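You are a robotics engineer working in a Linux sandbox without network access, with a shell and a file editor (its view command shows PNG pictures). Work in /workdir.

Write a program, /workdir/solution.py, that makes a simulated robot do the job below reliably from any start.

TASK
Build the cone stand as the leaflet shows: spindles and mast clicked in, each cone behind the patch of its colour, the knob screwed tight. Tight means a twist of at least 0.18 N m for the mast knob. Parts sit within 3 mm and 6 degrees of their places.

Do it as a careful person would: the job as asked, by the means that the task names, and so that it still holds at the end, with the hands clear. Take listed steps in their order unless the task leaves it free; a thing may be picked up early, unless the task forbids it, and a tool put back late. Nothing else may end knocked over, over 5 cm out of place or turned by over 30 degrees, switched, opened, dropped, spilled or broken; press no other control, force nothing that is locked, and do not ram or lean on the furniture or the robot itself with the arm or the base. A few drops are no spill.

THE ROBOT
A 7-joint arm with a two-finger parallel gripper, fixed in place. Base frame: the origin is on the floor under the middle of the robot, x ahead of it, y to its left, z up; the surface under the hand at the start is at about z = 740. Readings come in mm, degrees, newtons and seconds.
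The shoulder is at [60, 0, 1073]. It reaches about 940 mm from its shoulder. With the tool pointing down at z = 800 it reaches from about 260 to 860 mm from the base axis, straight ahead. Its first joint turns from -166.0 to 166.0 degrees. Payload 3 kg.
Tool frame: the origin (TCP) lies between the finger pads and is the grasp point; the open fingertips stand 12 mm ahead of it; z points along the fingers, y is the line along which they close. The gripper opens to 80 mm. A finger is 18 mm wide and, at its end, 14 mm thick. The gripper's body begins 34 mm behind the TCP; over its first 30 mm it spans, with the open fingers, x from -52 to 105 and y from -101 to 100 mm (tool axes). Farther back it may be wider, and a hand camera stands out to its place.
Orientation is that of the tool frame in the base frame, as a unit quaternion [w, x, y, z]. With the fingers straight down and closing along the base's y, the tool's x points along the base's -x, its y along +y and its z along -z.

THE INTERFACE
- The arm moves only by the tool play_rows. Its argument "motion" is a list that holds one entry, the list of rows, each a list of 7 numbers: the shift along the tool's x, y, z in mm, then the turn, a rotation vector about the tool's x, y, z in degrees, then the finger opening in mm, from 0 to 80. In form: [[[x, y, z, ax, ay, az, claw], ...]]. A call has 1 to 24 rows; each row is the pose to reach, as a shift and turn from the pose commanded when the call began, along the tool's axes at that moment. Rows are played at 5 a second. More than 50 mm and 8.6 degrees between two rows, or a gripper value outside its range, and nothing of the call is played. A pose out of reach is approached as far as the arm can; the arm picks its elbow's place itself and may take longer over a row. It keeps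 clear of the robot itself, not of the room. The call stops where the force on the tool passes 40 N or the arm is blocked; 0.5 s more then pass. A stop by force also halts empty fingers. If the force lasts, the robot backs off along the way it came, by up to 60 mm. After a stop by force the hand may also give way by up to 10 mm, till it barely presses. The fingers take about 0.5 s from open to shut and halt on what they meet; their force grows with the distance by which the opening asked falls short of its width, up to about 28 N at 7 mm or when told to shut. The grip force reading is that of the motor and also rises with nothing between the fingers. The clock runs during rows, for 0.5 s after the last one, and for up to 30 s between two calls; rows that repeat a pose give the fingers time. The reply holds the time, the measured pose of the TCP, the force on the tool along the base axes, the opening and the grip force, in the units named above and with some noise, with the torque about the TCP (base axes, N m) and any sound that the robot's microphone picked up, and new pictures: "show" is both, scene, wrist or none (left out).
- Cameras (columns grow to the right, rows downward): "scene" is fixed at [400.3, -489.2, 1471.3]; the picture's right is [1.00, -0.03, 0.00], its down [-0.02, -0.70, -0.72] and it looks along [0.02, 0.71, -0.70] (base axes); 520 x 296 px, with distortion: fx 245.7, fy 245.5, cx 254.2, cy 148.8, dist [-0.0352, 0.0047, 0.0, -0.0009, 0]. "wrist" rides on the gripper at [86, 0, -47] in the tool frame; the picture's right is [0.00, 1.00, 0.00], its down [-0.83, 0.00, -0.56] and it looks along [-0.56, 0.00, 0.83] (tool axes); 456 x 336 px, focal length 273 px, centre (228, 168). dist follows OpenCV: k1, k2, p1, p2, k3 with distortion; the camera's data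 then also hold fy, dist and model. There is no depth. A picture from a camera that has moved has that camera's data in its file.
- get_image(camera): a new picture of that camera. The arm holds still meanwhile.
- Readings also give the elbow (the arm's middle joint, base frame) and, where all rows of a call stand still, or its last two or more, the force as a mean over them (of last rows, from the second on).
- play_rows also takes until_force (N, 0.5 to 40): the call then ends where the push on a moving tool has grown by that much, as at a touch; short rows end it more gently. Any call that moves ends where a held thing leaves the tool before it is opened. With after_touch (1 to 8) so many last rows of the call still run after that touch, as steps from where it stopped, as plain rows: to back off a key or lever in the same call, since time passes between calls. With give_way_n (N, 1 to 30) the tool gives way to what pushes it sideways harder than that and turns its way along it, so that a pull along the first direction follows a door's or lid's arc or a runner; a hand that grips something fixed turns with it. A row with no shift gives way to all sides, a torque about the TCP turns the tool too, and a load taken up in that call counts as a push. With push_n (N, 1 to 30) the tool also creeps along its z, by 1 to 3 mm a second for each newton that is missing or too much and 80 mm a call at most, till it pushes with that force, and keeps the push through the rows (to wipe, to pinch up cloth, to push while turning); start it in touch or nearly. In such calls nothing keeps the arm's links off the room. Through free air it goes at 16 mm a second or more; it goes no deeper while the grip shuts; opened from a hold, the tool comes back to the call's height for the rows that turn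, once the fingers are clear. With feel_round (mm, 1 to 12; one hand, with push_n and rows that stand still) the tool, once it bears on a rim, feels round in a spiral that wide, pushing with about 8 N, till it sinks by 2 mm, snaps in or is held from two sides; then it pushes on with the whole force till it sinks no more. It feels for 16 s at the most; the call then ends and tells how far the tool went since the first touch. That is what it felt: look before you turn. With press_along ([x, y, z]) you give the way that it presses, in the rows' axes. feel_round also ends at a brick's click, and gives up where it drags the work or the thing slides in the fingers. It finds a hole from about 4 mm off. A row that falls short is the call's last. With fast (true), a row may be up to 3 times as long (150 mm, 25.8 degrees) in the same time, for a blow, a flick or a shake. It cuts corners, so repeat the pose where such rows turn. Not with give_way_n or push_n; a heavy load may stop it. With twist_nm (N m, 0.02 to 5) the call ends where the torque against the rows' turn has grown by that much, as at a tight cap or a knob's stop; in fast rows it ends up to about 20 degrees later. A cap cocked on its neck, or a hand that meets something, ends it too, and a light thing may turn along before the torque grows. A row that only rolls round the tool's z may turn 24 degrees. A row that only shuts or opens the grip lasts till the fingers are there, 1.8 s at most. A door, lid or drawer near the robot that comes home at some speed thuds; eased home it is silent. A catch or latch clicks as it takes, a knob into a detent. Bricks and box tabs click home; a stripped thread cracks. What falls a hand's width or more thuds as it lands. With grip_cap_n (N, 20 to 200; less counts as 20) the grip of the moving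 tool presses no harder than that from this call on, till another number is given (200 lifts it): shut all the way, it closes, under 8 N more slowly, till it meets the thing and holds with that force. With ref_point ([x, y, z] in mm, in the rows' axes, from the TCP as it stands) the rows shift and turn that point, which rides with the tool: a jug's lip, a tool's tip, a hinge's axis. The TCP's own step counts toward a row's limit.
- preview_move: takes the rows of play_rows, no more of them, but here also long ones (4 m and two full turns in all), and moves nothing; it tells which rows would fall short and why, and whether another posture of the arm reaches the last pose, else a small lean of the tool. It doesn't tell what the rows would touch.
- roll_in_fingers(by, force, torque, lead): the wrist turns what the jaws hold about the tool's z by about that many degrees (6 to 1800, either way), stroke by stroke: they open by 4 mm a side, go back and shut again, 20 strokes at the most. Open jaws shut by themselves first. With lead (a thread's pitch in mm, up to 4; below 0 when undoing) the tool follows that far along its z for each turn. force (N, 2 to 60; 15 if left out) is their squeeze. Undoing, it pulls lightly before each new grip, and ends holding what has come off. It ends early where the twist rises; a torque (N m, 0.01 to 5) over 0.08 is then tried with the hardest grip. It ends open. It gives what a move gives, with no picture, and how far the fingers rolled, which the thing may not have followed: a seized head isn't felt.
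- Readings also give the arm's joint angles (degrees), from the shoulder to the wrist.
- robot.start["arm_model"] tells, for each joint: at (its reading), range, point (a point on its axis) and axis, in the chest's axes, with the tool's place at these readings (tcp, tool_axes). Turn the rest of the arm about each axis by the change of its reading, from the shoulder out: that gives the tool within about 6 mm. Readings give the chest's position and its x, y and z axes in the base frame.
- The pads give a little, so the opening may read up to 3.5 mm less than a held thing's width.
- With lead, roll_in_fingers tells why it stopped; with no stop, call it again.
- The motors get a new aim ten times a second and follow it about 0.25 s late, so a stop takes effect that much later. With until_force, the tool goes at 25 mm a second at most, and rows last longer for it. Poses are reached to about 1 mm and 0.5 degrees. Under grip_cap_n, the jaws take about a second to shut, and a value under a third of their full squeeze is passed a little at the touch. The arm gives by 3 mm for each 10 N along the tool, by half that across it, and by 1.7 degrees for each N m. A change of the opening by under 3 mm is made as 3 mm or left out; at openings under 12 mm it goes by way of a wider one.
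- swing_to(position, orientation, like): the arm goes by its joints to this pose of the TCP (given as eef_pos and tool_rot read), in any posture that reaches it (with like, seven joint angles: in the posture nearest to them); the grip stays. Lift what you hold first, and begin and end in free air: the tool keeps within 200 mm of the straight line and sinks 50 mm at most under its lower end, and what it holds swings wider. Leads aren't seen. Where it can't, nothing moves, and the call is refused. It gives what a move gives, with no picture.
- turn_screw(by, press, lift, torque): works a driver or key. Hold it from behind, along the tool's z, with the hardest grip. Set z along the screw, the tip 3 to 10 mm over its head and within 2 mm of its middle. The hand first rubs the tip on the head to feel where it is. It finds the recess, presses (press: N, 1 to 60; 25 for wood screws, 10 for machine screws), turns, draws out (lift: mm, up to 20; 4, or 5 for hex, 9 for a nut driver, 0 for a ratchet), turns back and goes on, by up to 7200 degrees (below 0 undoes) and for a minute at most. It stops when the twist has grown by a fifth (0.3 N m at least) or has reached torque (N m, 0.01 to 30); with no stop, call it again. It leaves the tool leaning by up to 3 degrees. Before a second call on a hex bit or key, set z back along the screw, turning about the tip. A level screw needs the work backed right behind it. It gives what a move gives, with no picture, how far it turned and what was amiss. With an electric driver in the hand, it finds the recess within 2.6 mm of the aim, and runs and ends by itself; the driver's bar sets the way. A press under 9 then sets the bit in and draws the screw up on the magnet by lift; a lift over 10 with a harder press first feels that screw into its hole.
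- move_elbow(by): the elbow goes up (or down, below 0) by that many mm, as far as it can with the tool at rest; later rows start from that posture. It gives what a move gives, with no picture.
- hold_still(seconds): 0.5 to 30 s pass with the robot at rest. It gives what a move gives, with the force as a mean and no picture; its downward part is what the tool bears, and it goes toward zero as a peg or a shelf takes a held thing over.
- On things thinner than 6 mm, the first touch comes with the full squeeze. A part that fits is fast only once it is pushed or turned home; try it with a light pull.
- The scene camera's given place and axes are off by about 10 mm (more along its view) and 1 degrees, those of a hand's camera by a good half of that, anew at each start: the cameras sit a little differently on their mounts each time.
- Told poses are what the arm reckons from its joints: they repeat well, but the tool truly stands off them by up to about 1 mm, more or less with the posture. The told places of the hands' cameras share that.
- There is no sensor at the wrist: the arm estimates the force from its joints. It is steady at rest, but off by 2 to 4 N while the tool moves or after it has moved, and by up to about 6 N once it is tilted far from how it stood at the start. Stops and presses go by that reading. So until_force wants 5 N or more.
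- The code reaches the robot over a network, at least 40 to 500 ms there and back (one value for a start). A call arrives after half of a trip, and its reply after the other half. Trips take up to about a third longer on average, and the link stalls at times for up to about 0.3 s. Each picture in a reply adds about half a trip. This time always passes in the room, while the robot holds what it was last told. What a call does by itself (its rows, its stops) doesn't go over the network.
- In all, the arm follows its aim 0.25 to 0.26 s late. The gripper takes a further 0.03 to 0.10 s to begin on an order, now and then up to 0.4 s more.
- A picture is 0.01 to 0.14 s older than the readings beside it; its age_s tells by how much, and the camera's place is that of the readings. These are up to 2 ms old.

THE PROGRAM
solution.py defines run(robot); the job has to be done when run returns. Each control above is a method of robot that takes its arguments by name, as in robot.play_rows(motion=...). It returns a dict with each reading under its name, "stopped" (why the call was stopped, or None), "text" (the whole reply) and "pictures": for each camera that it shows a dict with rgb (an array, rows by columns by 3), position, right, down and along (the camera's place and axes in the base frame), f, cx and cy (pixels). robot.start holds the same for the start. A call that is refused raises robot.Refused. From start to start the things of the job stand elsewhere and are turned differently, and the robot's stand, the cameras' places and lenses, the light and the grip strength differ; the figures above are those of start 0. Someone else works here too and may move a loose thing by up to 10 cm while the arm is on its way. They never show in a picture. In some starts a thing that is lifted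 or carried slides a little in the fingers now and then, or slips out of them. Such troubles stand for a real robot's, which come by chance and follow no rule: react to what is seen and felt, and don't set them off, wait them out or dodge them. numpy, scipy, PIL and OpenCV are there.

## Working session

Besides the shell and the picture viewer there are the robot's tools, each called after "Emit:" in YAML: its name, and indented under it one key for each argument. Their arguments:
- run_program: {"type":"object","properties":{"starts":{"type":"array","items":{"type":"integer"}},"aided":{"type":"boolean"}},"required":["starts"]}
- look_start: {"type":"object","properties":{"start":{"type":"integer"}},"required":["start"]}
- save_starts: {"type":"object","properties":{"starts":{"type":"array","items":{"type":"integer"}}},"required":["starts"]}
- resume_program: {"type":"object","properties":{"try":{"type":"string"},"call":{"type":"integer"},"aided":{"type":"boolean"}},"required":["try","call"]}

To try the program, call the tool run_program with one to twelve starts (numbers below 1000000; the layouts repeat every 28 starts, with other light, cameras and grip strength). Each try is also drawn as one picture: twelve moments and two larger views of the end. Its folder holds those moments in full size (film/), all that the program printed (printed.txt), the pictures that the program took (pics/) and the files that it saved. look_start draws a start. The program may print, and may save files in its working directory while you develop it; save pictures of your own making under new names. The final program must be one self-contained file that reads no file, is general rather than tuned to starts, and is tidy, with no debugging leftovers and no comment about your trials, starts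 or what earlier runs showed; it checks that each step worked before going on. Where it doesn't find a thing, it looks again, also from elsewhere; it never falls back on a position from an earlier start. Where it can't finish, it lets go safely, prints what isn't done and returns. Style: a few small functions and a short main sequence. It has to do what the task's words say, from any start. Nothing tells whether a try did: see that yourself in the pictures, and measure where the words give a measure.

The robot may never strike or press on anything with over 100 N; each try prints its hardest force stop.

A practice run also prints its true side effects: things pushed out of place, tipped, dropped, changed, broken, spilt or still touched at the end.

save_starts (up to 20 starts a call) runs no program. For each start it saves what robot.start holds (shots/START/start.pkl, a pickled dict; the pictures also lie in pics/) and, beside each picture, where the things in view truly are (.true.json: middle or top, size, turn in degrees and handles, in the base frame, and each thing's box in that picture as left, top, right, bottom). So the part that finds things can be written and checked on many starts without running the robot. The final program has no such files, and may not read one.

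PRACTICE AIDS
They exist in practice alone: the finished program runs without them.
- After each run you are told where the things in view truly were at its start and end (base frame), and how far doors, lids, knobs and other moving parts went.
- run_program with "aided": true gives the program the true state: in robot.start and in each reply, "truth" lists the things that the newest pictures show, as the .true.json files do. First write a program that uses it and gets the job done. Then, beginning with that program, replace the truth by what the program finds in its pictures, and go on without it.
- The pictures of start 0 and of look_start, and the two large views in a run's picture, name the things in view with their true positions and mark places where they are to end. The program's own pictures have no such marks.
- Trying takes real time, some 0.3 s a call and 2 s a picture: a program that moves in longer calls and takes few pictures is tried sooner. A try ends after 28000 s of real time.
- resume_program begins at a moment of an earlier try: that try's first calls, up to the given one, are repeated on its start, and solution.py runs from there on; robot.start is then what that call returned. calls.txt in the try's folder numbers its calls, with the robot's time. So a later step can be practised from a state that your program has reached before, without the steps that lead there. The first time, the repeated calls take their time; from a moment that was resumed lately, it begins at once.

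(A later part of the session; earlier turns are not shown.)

Emit:
run_program:
  starts: [0,1,2,5,6,8,9,12,13,15,16,27]
  aided: true

```text
start 0: the program ran to its end; ended at 2015 s after 828 calls; force stops 0; side effects: none; picture: runs/020_start0/film.png
truly, at the start (base frame, mm): cone stand base middle [694.0, 280.0, 760.0], turned -127.0 degrees; cone dish middle [314.0, 363.0, 752.0], turned -44.0 degrees; cone holder middle [427.0, 385.0, 765.0], turned -51.0 degrees; overlock cone middle [779.0, 80.0, 798.0], turned -144.0 degrees; cone dish middle [360.0, 251.0, 752.0], turned 133.0 degrees; cone holder middle [438.0, 489.0, 765.0], turned -173.0 degrees; overlock cone middle [729.0, 3.0, 798.0], turned 145.0 degrees; cone dish middle [346.0, 445.0, 752.0], turned 21.0 degrees; cone holder middle [389.0, 320.0, 765.0], turned 53.0 degrees; overlock cone middle [870.0, 31.0, 798.0], turned -37.0 degrees; cone dish middle [468.0, 336.0, 752.0], turned -147.0 degrees; cone holder middle [525.0, 395.0, 765.0], turned -44.0 degrees; overlock cone middle [805.0, -61.0, 798.0], turned 65.0 degrees; thread guide bar middle [896.0, -58.0, 754.0], turned 53.0 degrees; spindle middle [489.0, 520.0, 788.0], turned -44.0 degrees; spindle middle [530.0, 481.0, 788.0], turned -44.0 degrees
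truly, at the end (base frame, mm): cone stand base middle [694.0, 280.0, 760.0], turned -127.0 degrees; overlock cone middle [765.0, 373.0, 823.0], turned -119.0 degrees; cone dish middle [622.0, 186.0, 774.0], turned 163.0 degrees; overlock cone middle [722.0, 318.0, 823.0], turned 161.0 degrees; cone dish middle [723.0, 318.0, 774.0], turned -12.0 degrees; overlock cone middle [664.0, 241.0, 823.0], turned -39.0 degrees; cone dish middle [664.0, 241.0, 774.0], turned -157.0 degrees; overlock cone middle [623.0, 187.0, 823.0], turned 97.0 degrees; thread guide bar middle [694.0, 280.0, 925.0], turned 53.0 degrees; square mast middle [694.0, 280.0, 846.0], turned 53.0 degrees; mast knob middle [694.0, 280.0, 942.0], turned -17.0 degrees; spindle board middle [422.0, 411.0, 755.0], turned -44.0 degrees; cone board middle [824.0, -4.0, 758.0], turned -37.0 degrees
The cone stand is built.

start 1: the program ran to its end; ended at 2652 s after 1107 calls; force stops 0; side effects: none; picture: runs/020_start1/film.png
truly, at the start (base frame, mm): cone stand base middle [607.0, 258.0, 760.0], turned -118.0 degrees; cone dish middle [211.0, 527.0, 750.0], turned 40.0 degrees; cone holder middle [412.0, 550.0, 765.0], turned -139.0 degrees; overlock cone middle [743.0, 153.0, 798.0], turned -43.0 degrees; cone dish middle [255.0, 357.0, 752.0], turned 101.0 degrees; cone holder middle [360.0, 535.0, 765.0], turned -132.0 degrees; overlock cone middle [675.0, 80.0, 798.0], turned -43.0 degrees; cone dish middle [299.0, 504.0, 752.0], turned -45.0 degrees; cone holder middle [242.0, 463.0, 765.0], turned -150.0 degrees; overlock cone middle [809.0, 92.0, 798.0], turned -43.0 degrees; cone dish middle [382.0, 350.0, 750.0], turned 45.0 degrees; cone holder middle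 [467.0, 488.0, 765.0], turned -7.0 degrees; overlock cone middle [756.0, 30.0, 798.0], turned 82.0 degrees; thread guide bar middle [827.0, 0.0, 754.0], turned 47.0 degrees; square mast middle [826.0, 176.0, 840.0], turned -43.0 degrees; mast knob middle [659.0, -5.0, 758.0], turned -43.0 degrees
truly, at the end (base frame, mm): cone stand base middle [607.0, 258.0, 760.0], turned -118.0 degrees; overlock cone middle [662.0, 362.0, 823.0], turned 31.0 degrees; cone dish middle [553.0, 154.0, 774.0], turned -112.0 degrees; overlock cone middle [630.0, 302.0, 823.0], turned -27.0 degrees; overlock cone middle [585.0, 215.0, 823.0], turned -29.0 degrees; overlock cone middle [553.0, 153.0, 823.0], turned 102.0 degrees; thread guide bar middle [827.0, 0.0, 754.0], turned 47.0 degrees; square mast middle [658.0, 254.0, 772.0], turned -95.0 degrees; mast knob middle [659.0, -5.0, 758.0], turned -43.0 degrees
GAVE UP [('mast', 0)]
Stopped: too many setbacks. Not done: mast, guide bar, knob

start 2: the program ran to its end; ended at 3986 s after 1578 calls; force stops 0; side effects: none; picture: runs/020_start2/film.png
truly, at the start (base frame, mm): cone stand base middle [740.0, 224.0, 760.0], turned 49.0 degrees; cone dish middle [264.0, 413.0, 752.0], turned 27.0 degrees; cone holder middle [381.0, 521.0, 765.0], turned -44.0 degrees; overlock cone middle [809.0, 103.0, 798.0], turned -43.0 degrees; cone dish middle [335.0, 310.0, 752.0], turned 149.0 degrees; cone holder middle [421.0, 482.0, 765.0], turned -44.0 degrees; overlock cone middle [741.0, 30.0, 798.0], turned -43.0 degrees; cone dish middle [352.0, 435.0, 752.0], turned -44.0 degrees; cone holder middle [525.0, 183.0, 757.0], turned -30.0 degrees; overlock cone middle [875.0, 41.0, 798.0], turned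 -43.0 degrees; cone dish middle [432.0, 343.0, 752.0], turned 87.0 degrees; cone holder middle [501.0, 404.0, 765.0], turned -44.0 degrees; overlock cone middle [806.0, -32.0, 798.0], turned -43.0 degrees; thread guide bar middle [838.0, -92.0, 754.0], turned 51.0 degrees; spindle middle [507.0, 489.0, 788.0], turned -44.0 degrees; spindle middle [547.0, 450.0, 788.0], turned -44.0 degrees
truly, at the end (base frame, mm): cone stand base middle [740.0, 224.0, 760.0], turned 49.0 degrees; cone dish middle [264.0, 413.0, 752.0], turned 27.0 degrees; cone holder middle [381.0, 521.0, 765.0], turned -44.0 degrees; overlock cone middle [809.0, 103.0, 798.0], turned -43.0 degrees; cone holder middle [421.0, 482.0, 765.0], turned -44.0 degrees; overlock cone middle [741.0, 30.0, 798.0], turned -43.0 degrees; cone dish middle [352.0, 435.0, 752.0], turned -44.0 degrees; overlock cone middle [772.0, 262.0, 823.0], turned -80.0 degrees; overlock cone middle [818.0, 314.0, 823.0], turned -78.0 degrees; thread guide bar middle [838.0, -92.0, 754.0], turned 51.0 degrees; square mast middle [734.0, 254.0, 777.0], turned 17.0 degrees; mast knob middle [721.0, -72.0, 758.0], turned -160.0 degrees
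GAVE UP [('spindle', -48), ('spindle', -118)]
GAVE UP [('mast', 0)]
Stopped: too many setbacks. Not done: spindle, spindle, mast, guide bar, knob

start 5: the program ran to its end; ended at 1462 s after 644 calls; force stops 0; side effects: none; picture: runs/020_start5/film.png
truly, at the start (base frame, mm): cone stand base middle [712.0, 182.0, 760.0], turned 9.0 degrees; cone dish middle [303.0, 308.0, 751.0], turned -70.0 degrees; cone holder middle [527.0, 424.0, 765.0], turned -26.0 degrees; overlock cone middle [849.0, 66.0, 798.0], turned 155.0 degrees; cone dish middle [401.0, 235.0, 752.0], turned -152.0 degrees; cone holder middle [473.0, 446.0, 765.0], turned -51.0 degrees; overlock cone middle [776.0, -11.0, 798.0], turned 30.0 degrees; cone dish middle [352.0, 425.0, 752.0], turned -171.0 degrees; cone holder middle [483.0, 282.0, 765.0], turned 173.0 degrees; overlock cone middle [893.0, -5.0, 798.0], turned 96.0 degrees; cone dish middle [456.0, 337.0, 752.0], turned -51.0 degrees; cone holder middle [544.0, 359.0, 765.0], turned -51.0 degrees; overlock cone middle [852.0, -81.0, 798.0], turned -45.0 degrees; thread guide bar middle [937.0, -103.0, 754.0], turned 45.0 degrees; spindle middle [488.0, 530.0, 788.0], turned -51.0 degrees; spindle middle [523.0, 487.0, 788.0], turned -51.0 degrees
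truly, at the end (base frame, mm): cone stand base middle [712.0, 182.0, 760.0], turned 9.0 degrees; cone dish middle [595.0, 164.0, 774.0], turned -15.0 degrees; overlock cone middle [596.0, 165.0, 823.0], turned 132.0 degrees; cone dish middle [828.0, 200.0, 774.0], turned 165.0 degrees; overlock cone middle [664.0, 175.0, 823.0], turned 46.0 degrees; cone dish middle [759.0, 189.0, 774.0], turned 178.0 degrees; overlock cone middle [761.0, 190.0, 823.0], turned 71.0 degrees; cone dish middle [665.0, 175.0, 774.0], turned -73.0 degrees; overlock cone middle [830.0, 200.0, 823.0], turned -21.0 degrees; thread guide bar middle [712.0, 182.0, 925.0], turned 9.0 degrees; square mast middle [712.0, 182.0, 846.0], turned 9.0 degrees; mast knob middle [712.0, 182.0, 942.0], turned 55.0 degrees; cone board middle [873.0, -39.0, 758.0], turned -45.0 degrees
The cone stand is built.

start 6: the program ran to its end; ended at 2585 s after 1029 calls; force stops 0; side effects: none; picture: runs/020_start6/film.png
truly, at the start (base frame, mm): cone stand base middle [604.0, 392.0, 760.0], turned -32.0 degrees; cone dish middle [226.0, 555.0, 752.0], turned 165.0 degrees; cone holder middle [270.0, 622.0, 765.0], turned 94.0 degrees; overlock cone middle [788.0, 265.0, 798.0], turned -45.0 degrees; cone dish middle [349.0, 435.0, 752.0], turned -129.0 degrees; cone holder middle [469.0, 637.0, 765.0], turned 14.0 degrees; overlock cone middle [718.0, 194.0, 798.0], turned -45.0 degrees; cone dish middle [337.0, 565.0, 752.0], turned 32.0 degrees; cone holder middle [358.0, 691.0, 765.0], turned 42.0 degrees; overlock cone middle [852.0, 202.0, 798.0], turned -45.0 degrees; cone dish middle [422.0, 513.0, 752.0], turned 120.0 degrees; cone holder middle [492.0, 576.0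, 765.0], turned -45.0 degrees; overlock cone middle [794.0, 128.0, 798.0], turned -2.0 degrees; thread guide bar middle [866.0, 110.0, 754.0], turned 45.0 degrees; spindle middle [418.0, 740.0, 788.0], turned -45.0 degrees; spindle middle [458.0, 701.0, 788.0], turned -45.0 degrees
truly, at the end (base frame, mm): cone stand base middle [604.0, 391.0, 760.0], turned -32.0 degrees; cone dish middle [505.0, 454.0, 774.0], turned -173.0 degrees; overlock cone middle [504.0, 455.0, 823.0], turned 43.0 degrees; overlock cone middle [564.0, 418.0, 823.0], turned -22.0 degrees; overlock cone middle [646.0, 366.0, 823.0], turned -83.0 degrees; overlock cone middle [705.0, 328.0, 823.0], turned 17.0 degrees; thread guide bar middle [866.0, 110.0, 754.0], turned 45.0 degrees; square mast middle [780.0, 382.0, 751.0], turned -45.0 degrees; mast knob middle [698.0, 111.0, 758.0], turned -45.0 degrees
GAVE UP [('mast', 0)]
Stopped: too many setbacks. Not done: mast, guide bar, knob

start 8: the program ran to its end; ended at 281 s after 122 calls; force stops 0; side effects: none; picture: runs/020_start8/film.png
truly, at the start (base frame, mm): cone stand base middle [369.0, 584.0, 760.0], turned 91.0 degrees; cone dish middle [-69.0, 437.0, 752.0], turned -4.0 degrees; cone holder middle [-103.0, 677.0, 765.0], turned 88.0 degrees; overlock cone middle [515.0, 644.0, 798.0], turned 3.0 degrees; cone dish middle [25.0, 432.0, 752.0], turned 151.0 degrees; cone holder middle [-9.0, 594.0, 765.0], turned -123.0 degrees; overlock cone middle [521.0, 544.0, 798.0], turned 3.0 degrees; cone dish middle [-97.0, 579.0, 752.0], turned 12.0 degrees; cone holder middle [1.0, 544.0, 765.0], turned -91.0 degrees; overlock cone middle [605.0, 648.0, 798.0], turned 3.0 degrees; cone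 dish middle [150.0, 511.0, 744.0], turned -100.0 degrees; cone holder middle [60.0, 582.0, 765.0], turned -152.0 degrees; overlock cone middle [610.0, 549.0, 798.0], turned 3.0 degrees; thread guide bar middle [683.0, 597.0, 754.0], turned 93.0 degrees; spindle middle [-90.0, 715.0, 788.0], turned -1.0 degrees; spindle middle [-34.0, 715.0, 788.0], turned -1.0 degrees
truly, at the end (base frame, mm): cone stand base middle [369.0, 584.0, 760.0], turned 91.0 degrees; cone dish middle [-69.0, 437.0, 752.0], turned -4.0 degrees; cone holder middle [-103.0, 677.0, 765.0], turned 88.0 degrees; overlock cone middle [515.0, 644.0, 798.0], turned 3.0 degrees; cone dish middle [25.0, 432.0, 752.0], turned 151.0 degrees; cone holder middle [-9.0, 594.0, 765.0], turned -123.0 degrees; overlock cone middle [521.0, 544.0, 798.0], turned 3.0 degrees; cone dish middle [-97.0, 579.0, 752.0], turned 12.0 degrees; cone holder middle [1.0, 544.0, 765.0], turned -91.0 degrees; overlock cone middle [605.0, 648.0, 798.0], turned 3.0 degrees; cone dish middle [150.0, 511.0, 744.0], turned -100.0 degrees; cone holder middle [60.0, 582.0, 765.0], turned -152.0 degrees; overlock cone middle [610.0, 549.0, 798.0], turned 3.0 degrees; thread guide bar middle [683.0, 597.0, 754.0], turned 93.0 degrees; spindle middle [-90.0, 715.0, 788.0], turned -1.0 degrees; spindle middle [-34.0, 715.0, 788.0], turned -1.0 degrees
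Stopped: it found no way there; nothing moved. Not done: spindle, spindle, spindle, spindle, dish, dish, dish, dish, holder, holder, holder, holder, cone, cone, cone, cone, mast, guide bar, knob

start 9: the program ran to its end; ended at 3857 s after 1482 calls; force stops 0; side effects: none; picture: runs/020_start9/film.png
truly, at the start (base frame, mm): cone stand base middle [674.0, 301.0, 760.0], turned 73.0 degrees; cone dish middle [247.0, 441.0, 752.0], turned -4.0 degrees; cone holder middle [303.0, 526.0, 765.0], turned -19.0 degrees; overlock cone middle [764.0, 123.0, 798.0], turned -45.0 degrees; cone dish middle [333.0, 276.0, 751.0], turned -89.0 degrees; cone holder middle [435.0, 349.0, 765.0], turned 161.0 degrees; overlock cone middle [693.0, 53.0, 798.0], turned -45.0 degrees; cone dish middle [419.0, 508.0, 752.0], turned -4.0 degrees; cone holder middle [358.0, 553.0, 765.0], turned 91.0 degrees; overlock cone middle [827.0, 60.0, 798.0], turned -45.0 degrees; cone dish middle [398.0, 405.0, 752.0], turned -45.0 degrees; cone holder middle [356.0, 451.0, 765.0], turned -34.0 degrees; overlock cone middle [757.0, -11.0, 798.0], turned -45.0 degrees; thread guide bar middle [841.0, -32.0, 754.0], turned 45.0 degrees; square mast middle [848.0, 143.0, 840.0], turned -45.0 degrees; mast knob middle [684.0, -45.0, 758.0], turned 112.0 degrees
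truly, at the end (base frame, mm): cone stand base middle [674.0, 301.0, 760.0], turned 73.0 degrees; cone dish middle [709.0, 414.0, 774.0], turned 19.0 degrees; cone holder middle [660.0, 255.0, 790.0], turned -59.0 degrees; overlock cone middle [768.0, 120.0, 798.0], turned -45.0 degrees; cone dish middle [333.0, 276.0, 751.0], turned -89.0 degrees; overlock cone middle [730.0, 184.0, 766.0], turned -172.0 degrees; cone dish middle [660.0, 256.0, 774.0], turned -32.0 degrees; cone holder middle [358.0, 553.0, 765.0], turned 91.0 degrees; overlock cone middle [689.0, 347.0, 823.0], turned -20.0 degrees; cone dish middle [688.0, 347.0, 774.0], turned -55.0 degrees; overlock cone middle [708.0, 416.0, 823.0], turned -21.0 degrees; thread guide bar middle [675.0, 301.0, 925.0], turned 73.0 degrees; spindle middle [568.0, 563.0, 744.0], turned -142.0 degrees; spindle middle [661.0, 255.0, 794.0], turned -60.0 degrees; square mast middle [674.0, 301.0, 846.0], turned -16.0 degrees; mast knob middle [674.0, 301.0, 942.0], turned 142.0 degrees
GAVE UP [('spindle', -118)]
GAVE UP [('cone', -48)]
The cone stand is built.

start 12: the program ran to its end; ended at 2798 s after 1354 calls; force stops 0; side effects: none; picture: runs/020_start12/film.png
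truly, at the start (base frame, mm): cone stand base middle [573.0, 139.0, 760.0], turned 90.0 degrees; cone dish middle [255.0, 329.0, 752.0], turned -53.0 degrees; cone holder middle [403.0, 260.0, 765.0], turned 22.0 degrees; overlock cone middle [775.0, 42.0, 798.0], turned -47.0 degrees; cone dish middle [324.0, 276.0, 752.0], turned -51.0 degrees; cone holder middle [398.0, 425.0, 765.0], turned 51.0 degrees; overlock cone middle [701.0, -26.0, 798.0], turned -47.0 degrees; cone dish middle [317.0, 424.0, 752.0], turned -155.0 degrees; cone holder middle [442.0, 378.0, 765.0], turned 122.0 degrees; overlock cone middle [836.0, -24.0, 798.0], turned -47.0 degrees; cone dish middle [393.0, 331.0, 752.0], turned -51.0 degrees; cone holder middle [481.0, 353.0, 765.0], turned -51.0 degrees; overlock cone middle [762.0, -92.0, 798.0], turned -47.0 degrees; thread guide bar middle [846.0, -116.0, 754.0], turned 43.0 degrees; spindle middle [425.0, 524.0, 788.0], turned -51.0 degrees; spindle middle [460.0, 481.0, 788.0], turned -51.0 degrees
truly, at the end (base frame, mm): cone stand base middle [573.0, 139.0, 760.0], turned 91.0 degrees; cone dish middle [573.0, 257.0, 774.0], turned -107.0 degrees; cone holder middle [350.0, 358.0, 760.0], turned -112.0 degrees; overlock cone middle [783.0, 45.0, 798.0], turned -44.0 degrees; cone dish middle [411.0, 277.0, 768.0], turned -103.0 degrees; overlock cone middle [573.0, 91.0, 823.0], turned 81.0 degrees; cone dish middle [574.0, 92.0, 774.0], turned 145.0 degrees; overlock cone middle [574.0, 188.0, 823.0], turned -52.0 degrees; cone dish middle [573.0, 187.0, 774.0], turned -75.0 degrees; overlock cone middle [573.0, 257.0, 823.0], turned -10.0 degrees; thread guide bar middle [574.0, 139.0, 925.0], turned 90.0 degrees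; spindle middle [574.0, 21.0, 794.0], turned -86.0 degrees; square mast middle [573.0, 139.0, 846.0], turned -89.0 degrees; mast knob middle [573.0, 139.0, 942.0], turned 5.0 degrees; cone board middle [785.0, -50.0, 758.0], turned -47.0 degrees
GAVE UP [('dish', -118)]
The cone stand is built.

start 13: the program ran to its end; ended at 3125 s after 1136 calls; force stops 0; side effects: none; picture: runs/020_start13/film.png
truly, at the start (base frame, mm): cone stand base middle [667.0, 243.0, 760.0], turned -39.0 degrees; cone dish middle [246.0, 325.0, 752.0], turned -75.0 degrees; cone holder middle [355.0, 485.0, 765.0], turned -41.0 degrees; overlock cone middle [788.0, 53.0, 798.0], turned -45.0 degrees; cone dish middle [357.0, 199.0, 752.0], turned 77.0 degrees; cone holder middle [387.0, 458.0, 765.0], turned -40.0 degrees; overlock cone middle [718.0, -18.0, 798.0], turned -45.0 degrees; cone dish middle [320.0, 384.0, 752.0], turned -85.0 degrees; cone holder middle [440.0, 412.0, 765.0], turned -41.0 degrees; overlock cone middle [837.0, -14.0, 798.0], turned 71.0 degrees; cone dish middle [411.0, 347.0, 752.0], turned 11.0 degrees; cone holder middle [508.0, 388.0, 765.0], turned -67.0 degrees; overlock cone middle [781.0, -81.0, 798.0], turned -45.0 degrees; thread guide bar middle [866.0, -103.0, 754.0], turned 45.0 degrees; spindle middle [398.0, 534.0, 788.0], turned -41.0 degrees; spindle middle [440.0, 498.0, 788.0], turned -41.0 degrees
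truly, at the end (base frame, mm): cone stand base middle [667.0, 243.0, 760.0], turned -39.0 degrees; cone dish middle [704.0, 212.0, 774.0], turned -101.0 degrees; cone holder middle [630.0, 273.0, 790.0], turned -87.0 degrees; overlock cone middle [788.0, 53.0, 798.0], turned -45.0 degrees; cone dish middle [356.0, 199.0, 752.0], turned 77.0 degrees; cone holder middle [387.0, 458.0, 765.0], turned -40.0 degrees; overlock cone middle [718.0, 10.0, 798.0], turned -122.0 degrees; cone dish middle [759.0, 167.0, 774.0], turned -6.0 degrees; overlock cone middle [704.0, 212.0, 823.0], turned 106.0 degrees; cone dish middle [630.0, 273.0, 774.0], turned -5.0 degrees; overlock cone middle [760.0, 167.0, 823.0], turned -20.0 degrees; thread guide bar middle [866.0, -103.0, 754.0], turned 45.0 degrees; square mast middle [872.0, 73.0, 840.0], turned -45.0 degrees; mast knob middle [682.0, -108.0, 758.0], turned 36.0 degrees
GAVE UP [('spindle', -118)]
GAVE UP [('cone', -48)]
GAVE UP [('mast', 0)]
Stopped: too many setbacks. Not done: spindle, cone, mast, guide bar, knob

start 15: the program ran to its end; ended at 4049 s after 1589 calls; force stops 0; side effects: none; picture: runs/020_start15/film.png
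truly, at the start (base frame, mm): cone stand base middle [655.0, 90.0, 760.0], turned -137.0 degrees; cone dish middle [274.0, 317.0, 752.0], turned -126.0 degrees; cone holder middle [360.0, 427.0, 765.0], turned -141.0 degrees; overlock cone middle [816.0, 8.0, 798.0], turned -41.0 degrees; cone dish middle [322.0, 225.0, 752.0], turned -108.0 degrees; cone holder middle [410.0, 445.0, 765.0], turned -153.0 degrees; overlock cone middle [750.0, -67.0, 798.0], turned -41.0 degrees; cone dish middle [370.0, 356.0, 752.0], turned 109.0 degrees; cone holder middle [463.0, 375.0, 765.0], turned -107.0 degrees; overlock cone middle [883.0, -51.0, 798.0], turned -41.0 degrees; cone dish middle [463.0, 269.0, 752.0], turned -10.0 degrees; cone holder middle [519.0, 312.0, 765.0], turned -52.0 degrees; overlock cone middle [818.0, -126.0, 798.0], turned -41.0 degrees; thread guide bar middle [904.0, -142.0, 754.0], turned 49.0 degrees; spindle middle [468.0, 485.0, 788.0], turned -52.0 degrees; spindle middle [503.0, 441.0, 788.0], turned -52.0 degrees
truly, at the end (base frame, mm): cone stand base middle [655.0, 90.0, 760.0], turned -137.0 degrees; cone dish middle [274.0, 317.0, 752.0], turned -126.0 degrees; cone holder middle [690.0, 122.0, 790.0], turned -155.0 degrees; overlock cone middle [741.0, 171.0, 823.0], turned -34.0 degrees; cone dish middle [742.0, 171.0, 774.0], turned 179.0 degrees; overlock cone middle [698.0, 51.0, 776.0], turned 3.0 degrees; cone dish middle [620.0, 57.0, 774.0], turned 79.0 degrees; overlock cone middle [621.0, 58.0, 823.0], turned -35.0 degrees; cone dish middle [690.0, 122.0, 774.0], turned -26.0 degrees; cone holder middle [500.0, 392.0, 765.0], turned -54.0 degrees; overlock cone middle [818.0, -127.0, 798.0], turned -41.0 degrees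; thread guide bar middle [655.0, 90.0, 925.0], turned 43.0 degrees; spindle middle [575.0, 410.0, 750.0], turned -42.0 degrees; spindle middle [690.0, 123.0, 794.0], turned -82.0 degrees; square mast middle [655.0, 90.0, 846.0], turned 133.0 degrees; mast knob middle [655.0, 90.0, 942.0], turned -23.0 degrees
GAVE UP [('spindle', 118)]
GAVE UP [('cone', -48)]
The cone stand is built.

start 16: the program ran to its end; ended at 2256 s after 1012 calls; force stops 0; side effects: none; picture: runs/020_start16/film.png
truly, at the start (base frame, mm): cone stand base middle [515.0, 266.0, 760.0], turned 62.0 degrees; cone dish middle [172.0, 377.0, 752.0], turned 37.0 degrees; cone holder middle [392.0, 482.0, 765.0], turned 62.0 degrees; overlock cone middle [718.0, 124.0, 798.0], turned -45.0 degrees; cone dish middle [305.0, 312.0, 752.0], turned 156.0 degrees; cone holder middle [334.0, 515.0, 765.0], turned -45.0 degrees; overlock cone middle [647.0, 53.0, 798.0], turned -45.0 degrees; cone dish middle [264.0, 469.0, 752.0], turned -45.0 degrees; cone holder middle [444.0, 385.0, 752.0], turned -129.0 degrees; overlock cone middle [781.0, 60.0, 798.0], turned -45.0 degrees; cone dish middle [330.0, 417.0, 752.0], turned -9.0 degrees; cone holder middle [388.0, 321.0, 752.0], turned -140.0 degrees; overlock cone middle [711.0, -10.0, 798.0], turned -45.0 degrees; thread guide bar middle [841.0, 33.0, 754.0], turned -133.0 degrees; spindle middle [340.0, 600.0, 788.0], turned -45.0 degrees; spindle middle [380.0, 561.0, 788.0], turned -45.0 degrees
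truly, at the end (base frame, mm): cone stand base middle [516.0, 266.0, 760.0], turned 62.0 degrees; cone holder middle [538.0, 308.0, 790.0], turned 40.0 degrees; overlock cone middle [461.0, 162.0, 823.0], turned -25.0 degrees; cone dish middle [538.0, 309.0, 774.0], turned 161.0 degrees; overlock cone middle [494.0, 223.0, 823.0], turned -11.0 degrees; cone dish middle [461.0, 161.0, 774.0], turned -20.0 degrees; overlock cone middle [538.0, 309.0, 823.0], turned -21.0 degrees; cone dish middle [493.0, 223.0, 774.0], turned -21.0 degrees; overlock cone middle [570.0, 370.0, 823.0], turned -9.0 degrees; thread guide bar middle [515.0, 266.0, 925.0], turned -118.0 degrees; square mast middle [516.0, 266.0, 846.0], turned -28.0 degrees; mast knob middle [516.0, 266.0, 942.0], turned 10.0 degrees; spindle board middle [311.0, 453.0, 755.0], turned -45.0 degrees; cone board middle [732.0, 32.0, 758.0], turned -45.0 degrees
The cone stand is built.

start 27: the program ran to its end; ended at 5576 s after 2192 calls; force stops 3, the hardest at 51 N; side effects: creel cone blue on the floor; picture: runs/020_start27/film.png
truly, at the start (base frame, mm): cone stand base middle [632.0, 156.0, 760.0], turned -62.0 degrees; cone dish middle [343.0, 336.0, 752.0], turned -45.0 degrees; cone holder middle [388.0, 468.0, 765.0], turned 34.0 degrees; overlock cone middle [857.0, 56.0, 798.0], turned -47.0 degrees; cone dish middle [292.0, 398.0, 750.0], turned -141.0 degrees; cone holder middle [576.0, 381.0, 765.0], turned -52.0 degrees; overlock cone middle [785.0, -13.0, 798.0], turned -47.0 degrees; cone dish middle [405.0, 398.0, 752.0], turned -45.0 degrees; cone holder middle [486.0, 376.0, 765.0], turned -85.0 degrees; overlock cone middle [919.0, -10.0,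 798.0], turned -47.0 degrees; cone dish middle [438.0, 265.0, 752.0], turned 8.0 degrees; cone holder middle [508.0, 305.0, 765.0], turned -63.0 degrees; overlock cone middle [846.0, -79.0, 798.0], turned -47.0 degrees; thread guide bar middle [931.0, -102.0, 754.0], turned 43.0 degrees; spindle middle [481.0, 530.0, 788.0], turned -45.0 degrees; spindle middle [521.0, 490.0, 788.0], turned -45.0 degrees
truly, at the end (base frame, mm): cone stand base middle [638.0, 146.0, 760.0], turned -63.0 degrees; cone dish middle [692.0, 42.0, 774.0], turned -146.0 degrees; overlock cone middle [857.0, 56.0, 798.0], turned -47.0 degrees; cone dish middle [293.0, 399.0, 750.0], turned -139.0 degrees; overlock cone middle [614.0, 187.0, 823.0], turned -23.0 degrees; cone dish middle [615.0, 189.0, 774.0], turned -81.0 degrees; cone holder middle [488.0, 378.0, 765.0], turned -85.0 degrees; overlock cone middle [661.0, 105.0, 823.0], turned -81.0 degrees; cone dish middle [660.0, 104.0, 774.0], turned 21.0 degrees; cone holder middle [692.0, 42.0, 790.0], turned -130.0 degrees; thread guide bar middle [638.0, 146.0, 925.0], turned 118.0 degrees; spindle middle [600.0, 317.0, 744.0], turned -80.0 degrees; square mast middle [638.0, 146.0, 846.0], turned -62.0 degrees; mast knob middle [553.0, 165.0, 755.0], turned 173.0 degrees; spindle board middle [456.0, 385.0, 755.0], turned -45.0 degrees; cone board middle [869.0, -37.0, 758.0], turned -47.0 degrees
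GAVE UP [('spindle', -118)]
GAVE UP [('cone', 118)]
GAVE UP [('knob', 0)]
Stopped: too many setbacks. Not done: spindle, cone, knob
```

```bash
cd /workdir && cat evq.sh && cat src/a_geometry.py src/e_arm.py
```

```text
#!/bin/bash
# evq.sh run_start [width]: compact story of the drops
python3 - "$@" <<'P'
import sys,re
w=int(sys.argv[2]) if len(sys.argv)>2 else 130; last=None; seen={}; out=[]; on=False
for l in open(f'runs/{sys.argv[1]}/ev.txt'):
    l=re.sub(r' +',' ',l.strip()); l=re.sub(r'MISSING.*','MISSING',l); l=l.replace('Setback: ','').replace('stopped in row','row')
    l=re.sub(r' s\d+/\d+| q3=\S+| t=\S+','',l)
    if re.search(r'##|left the|FORCED|find |close |T[0-9]{2,}>|>[0-9]{2,} c|in False|peck|feel_round|push (20|30)|passed its|blocked',l) and not re.search(r'DISH.* T1?[0-9]>0|is built',l):
        key=re.sub(r'[-\d.#]+','',l)
        if 'MISSING' in l or 'can be brought' in l or 'does not get' in l:
            seen[key]=seen.get(key,0)+1
            if seen[key]>2: continue
        print(l[:w])
P
"""Builds the cone stand: spindles, dishes, holders, cones, mast, guide bar and knob.

Every thing is a few simple solids. The hand camera finds it by colour and measures it by
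fitting the solids' edges; the same solids keep the hand clear of it. Units: mm, degrees, N.
"""
from collections import namedtuple
from contextlib import suppress
from dataclasses import dataclass, replace
from functools import lru_cache
from itertools import islice, product

import cv2
import numpy as np
from scipy.spatial.transform import Rotation

UP = np.array([0., 0., 1.])
SHOULDER = np.array([60., 0., 1073.])
TABLE = 740.


class Trouble(Exception):
    """A step did not work; it may be tried again."""


class Lost(Trouble):
    """A part is not where it was thought to be."""

    def __init__(self, part):
        super().__init__(f'the {part.kind.name} is not where it was')
        self.part = part


# ---------------------------------------------------------------- frames

def frame(place=(0, 0, 0), turn=(0, 0, 0)):
    """A rigid frame from a place and a rotation vector."""
    result = np.eye(4)
    result[:3, :3] = cv2.Rodrigues(np.radians(np.array(turn, float)))[0]
    result[:3, 3] = place
    return result


def spin(angle):
    return frame(turn=(0, 0, angle))


def raised(pose, height):
    return frame(UP * height) @ pose


def to_world(pose, points):
    return np.asarray(points) @ pose[:3, :3].T + pose[:3, 3]


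def to_local(pose, points):
    return (np.asarray(points) - pose[:3, 3]) @ pose[:3, :3]


def length(vectors):
    return np.linalg.norm(vectors, axis=-1)


def heading(vector):
    return np.degrees(np.arctan2(vector[1], vector[0]))


def bearing(place):
    return heading(place[:2] - SHOULDER[:2])


def radius_of(place):
    return length(place[:2] - SHOULDER[:2])


def tilt_of(pose):
    """The angle between a frame's z and the vertical."""
    return np.degrees(np.arccos(np.clip(pose[2, 2], -1, 1)))


def hand_pose(place, yaw, tilt=0):
    """The tool pointing down, then leaning by tilt towards yaw, the way that its camera looks."""
    return frame(place, (0, 0, yaw)) @ frame(turn=(0, 180 - tilt, 0))




# ---------------------------------------------------------------- moving

REACH = 712


def wrist_of(pose):
    """About where the arm's wrist is for a pose of the tool: behind it, and off its axis towards the shoulder."""
    axis, behind = pose[:3, 2], pose[:3, 3] - 207 * pose[:3, 2]
    aside = SHOULDER - behind - (SHOULDER - behind) @ axis * axis
    return behind + 88 * aside / length(aside)


def stretch(pose):
    return length(wrist_of(pose) - SHOULDER)


def polar(pose):
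    """A pose of the tool as the arm has it: radius, bearing, height, roll, lean sideways and lean inwards."""
    azimuth = bearing(pose[:3, 3])
    local = spin(-azimuth) @ frame(SHOULDER * (-1, -1, 0)) @ pose
    axis = np.cross(-UP, local[:3, 2])
    lean = axis / (length(axis) + 1e-9) * (180 - tilt_of(local))
    roll = (heading((frame(turn=-lean) @ local)[:3, 1]) + 45) % 360 - 135
    return np.array([local[0, 3], azimuth, local[2, 3], roll, lean[0], lean[1]])


def from_polar(radius, azimuth, height, roll=0, sideways=0, inwards=0):
    return (frame(SHOULDER * (1, 1, 0), (0, 0, azimuth)) @ frame((radius, 0, height), (sideways, inwards, 0))
            @ hand_pose((0, 0, 0), roll))


def within_reach(pose):
    """The pose, drawn in towards the robot as far as the arm needs."""
    values = polar(pose)
    while stretch(pose) > REACH + 2 and values[0] > 300:
        values[0] -= 2
        pose = from_polar(*values)
    return pose


def row(start, end):
    """The shift and the turn from one pose to another, along the first one's axes."""
    step = np.linalg.inv(start) @ end
    return np.r_[step[:3, 3], Rotation.from_matrix(step[:3, :3]).as_rotvec(degrees=True)]


def apart(one, other):
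    """How far two poses differ, with a degree counted as 2 mm."""
    return length(row(one, other) * (1, 1, 1, 2, 2, 2))


def way(start, end, stride=44):
    """Poses that lead round the robot from start to end, each a row's step from the last."""
    first, last = polar(start), polar(end)
    rough = [from_polar(*values) for values in np.linspace(first, last, 7)]
    steps = np.array([row(a, b) for a, b in zip(rough, rough[1:])])
    count = 1 + int(6 * max(length(steps[:, :3]).max(), 6 * length(steps[:, 3:]).max()) / stride)
    return [from_polar(*values) for values in np.linspace(first, last, count + 1)[1:]]


class Arm:
    """The arm with its hand and its camera, and what the hand holds."""

    def __init__(self, robot, camera):
        self.robot, self.camera = robot, camera
        self.opening, self.clicked = 80, False
        self.held, self.in_hand, self.origin = None, None, None  # the part, its pose in the tool's frame and where it lay
        self.take(robot.start)

    def take(self, reply):
        """Takes in the readings of a reply, and notices if the held part has gone."""
        self.reply, self.gap, self.stopped = reply, reply['finger_gap'], reply['stopped']
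        self.pose = frame(reply['eef_pos'])
        self.pose[:3, :3] = Rotation.from_quat(np.roll(reply['tool_rot'], -1)).as_matrix()
        self.clicked |= 'snap' in str(reply.get('heard'))
        if self.held:
            part = self.held
            part.pose = self.pose @ self.in_hand
            if self.gap < part.kind.width / 2 or 'left the tool' in str(self.stopped):
                self.held = None
                raise Lost(part)

    def play(self, poses, **options):
        rows = [[*map(float, row(self.pose, pose)), float(self.opening)] for pose in poses]
        try:
            reply = self.robot.play_rows(motion=[rows], **options)
        except self.robot.Refused as refusal:
            raise Trouble(f'a move was refused ({refusal})')
        self.take(reply)

    def go(self, target):
        """Moves through free air, gently if it carries something."""
        for attempt in range(7):
            if apart(self.pose, target) < (5 if attempt else 1):
                return
            poses = way(self.pose, target, 26 if self.held else 44)[:23]
            self.play(poses + poses[-1:])
            if self.stopped:
                raise Trouble('the arm has met something')
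        raise Trouble('the arm does not get there')

    def settle(self, target, tip=(0, 0, 0)):
        """Takes out the last error at a point that rides with the tool."""
        for _ in range(3):
            if length(to_world(self.pose, tip) - to_world(target, tip)) > .35:
                self.play([target] * 2)

    def feel(self, target, force=7):
        """Moves slowly to a pose; tells whether the hand met something on the way."""
        stride = max(1.5, length(row(self.pose, target)[:3]) / 20)
        self.play(way(self.pose, target, stride)[:23] + [target], until_force=force)
        return bool(self.stopped)

    def push(self, force, **options):
        """Pushes straight down, then eases off."""
        self.play([self.pose] * 10, push_n=force, press_along=[float(-v) for v in self.pose[2, :3]], **options)
        self.play([raised(self.pose, .3 * max(0, self.reply['wrist_force'][2] - 2))] * 2)

    def rise(self, height):
        self.go(within_reach(raised(self.pose, height)))

    def mind_elbow(self):
        """Brings the elbow back up if it has swung aside, and the shoulder back round if it has turned over."""
        if abs(self.reply['joint angles'][2]) > 30:
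            self.take(self.robot.move_elbow(by=150))
        if abs(self.reply['joint angles'][2]) > 90 and not self.held:
            self.rise(max(0, 1200 - self.pose[2, 3]))
            like = [float(bearing(self.pose[:3, 3])), 15, 0, 100, 0, 65, self.reply['joint angles'][6]]
            self.take(self.robot.swing_to(position=self.reply['eef_pos'], orientation=self.reply['tool_rot'], like=like))

    def open(self, opening):
        self.opening = min(80, opening)
        self.play([self.pose] * 2)

    def look(self):
        """Takes a picture, and measures the held part in it."""
        self.play([self.pose] * 2, show='wrist')
        view = View(self.reply['pictures']['wrist'], self.camera, self.pose, self.gap)
        if self.held:
            self.measure_held(view)
            view.blinds.append(np.concatenate([self.held.points() + 1.5 * side * self.pose[:3, 1] for side in (-1, 1)]))
        return view

    def measure_held(self, view):
        """Fits the held part anew if the view clearly shows that it has slid or swung between the fingers."""
        part, down = self.held, -self.pose[2, :3] * (1, 0, 1)
        best = .15 + fit(Thing(part.kind, part.pose), [view], [], (.7, .4, .7, .3, .5, .3), (4, 3, 2), axes=self.pose)
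        if best > .85 or len(outline(part, view, [])[0]) < 30:
            return
        slips = [(slide, 0) for slide in (0, 4, 8, 12, 16)]
        slips += [(0, swing) for swing in (-8, 8, -16, 16, *range(-90, -20, 10), *range(30, 100, 10))]
        start = self.in_hand
        for slide, swing in slips:
            seen = Thing(part.kind, self.pose @ frame(slide * down, (0, swing, 0)) @ start)
            quality = fit(seen, [view], [], (1.5, .4, 1.5, .7, 3, 1), (8, 5, 3, 2), axes=self.pose) - abs(swing) / 400
            if quality > max(best, .58):
                best, part.pose, self.in_hand = quality, seen.pose, np.linalg.inv(self.pose) @ seen.pose
```

```bash
cd /workdir && ./evq.sh 020_start8 | tail -20; tail -8 runs/020_start8/calls.txt | cut -c1-300
```

```text
[73] FORCED DROP [268.2 719.2 860.4]
[74] ## the spindle is not where it was.
[86] find spindle #26 ['[266.2 718.7 744.2] T90 true[ 0.8 0.3 -0.2] T90']
[97] close spindle #30 q0.63 [287.7 716.8 744.1] T90
[97] find spindle #30 [] MISSING
[120] ## Stopped: it found no way there; nothing moved. Not done: spindle, spindle, spindle, spindle, dish, dish, dish, dish, hold
114 265.6 s play_rows
115 272.6 s play_rows
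116 274.0 s play_rows
117 274.9 s play_rows
118 276.1 s move_elbow
119 277.7 s play_rows
120 278.9 s play_rows
121 281.2 s play_rows
```

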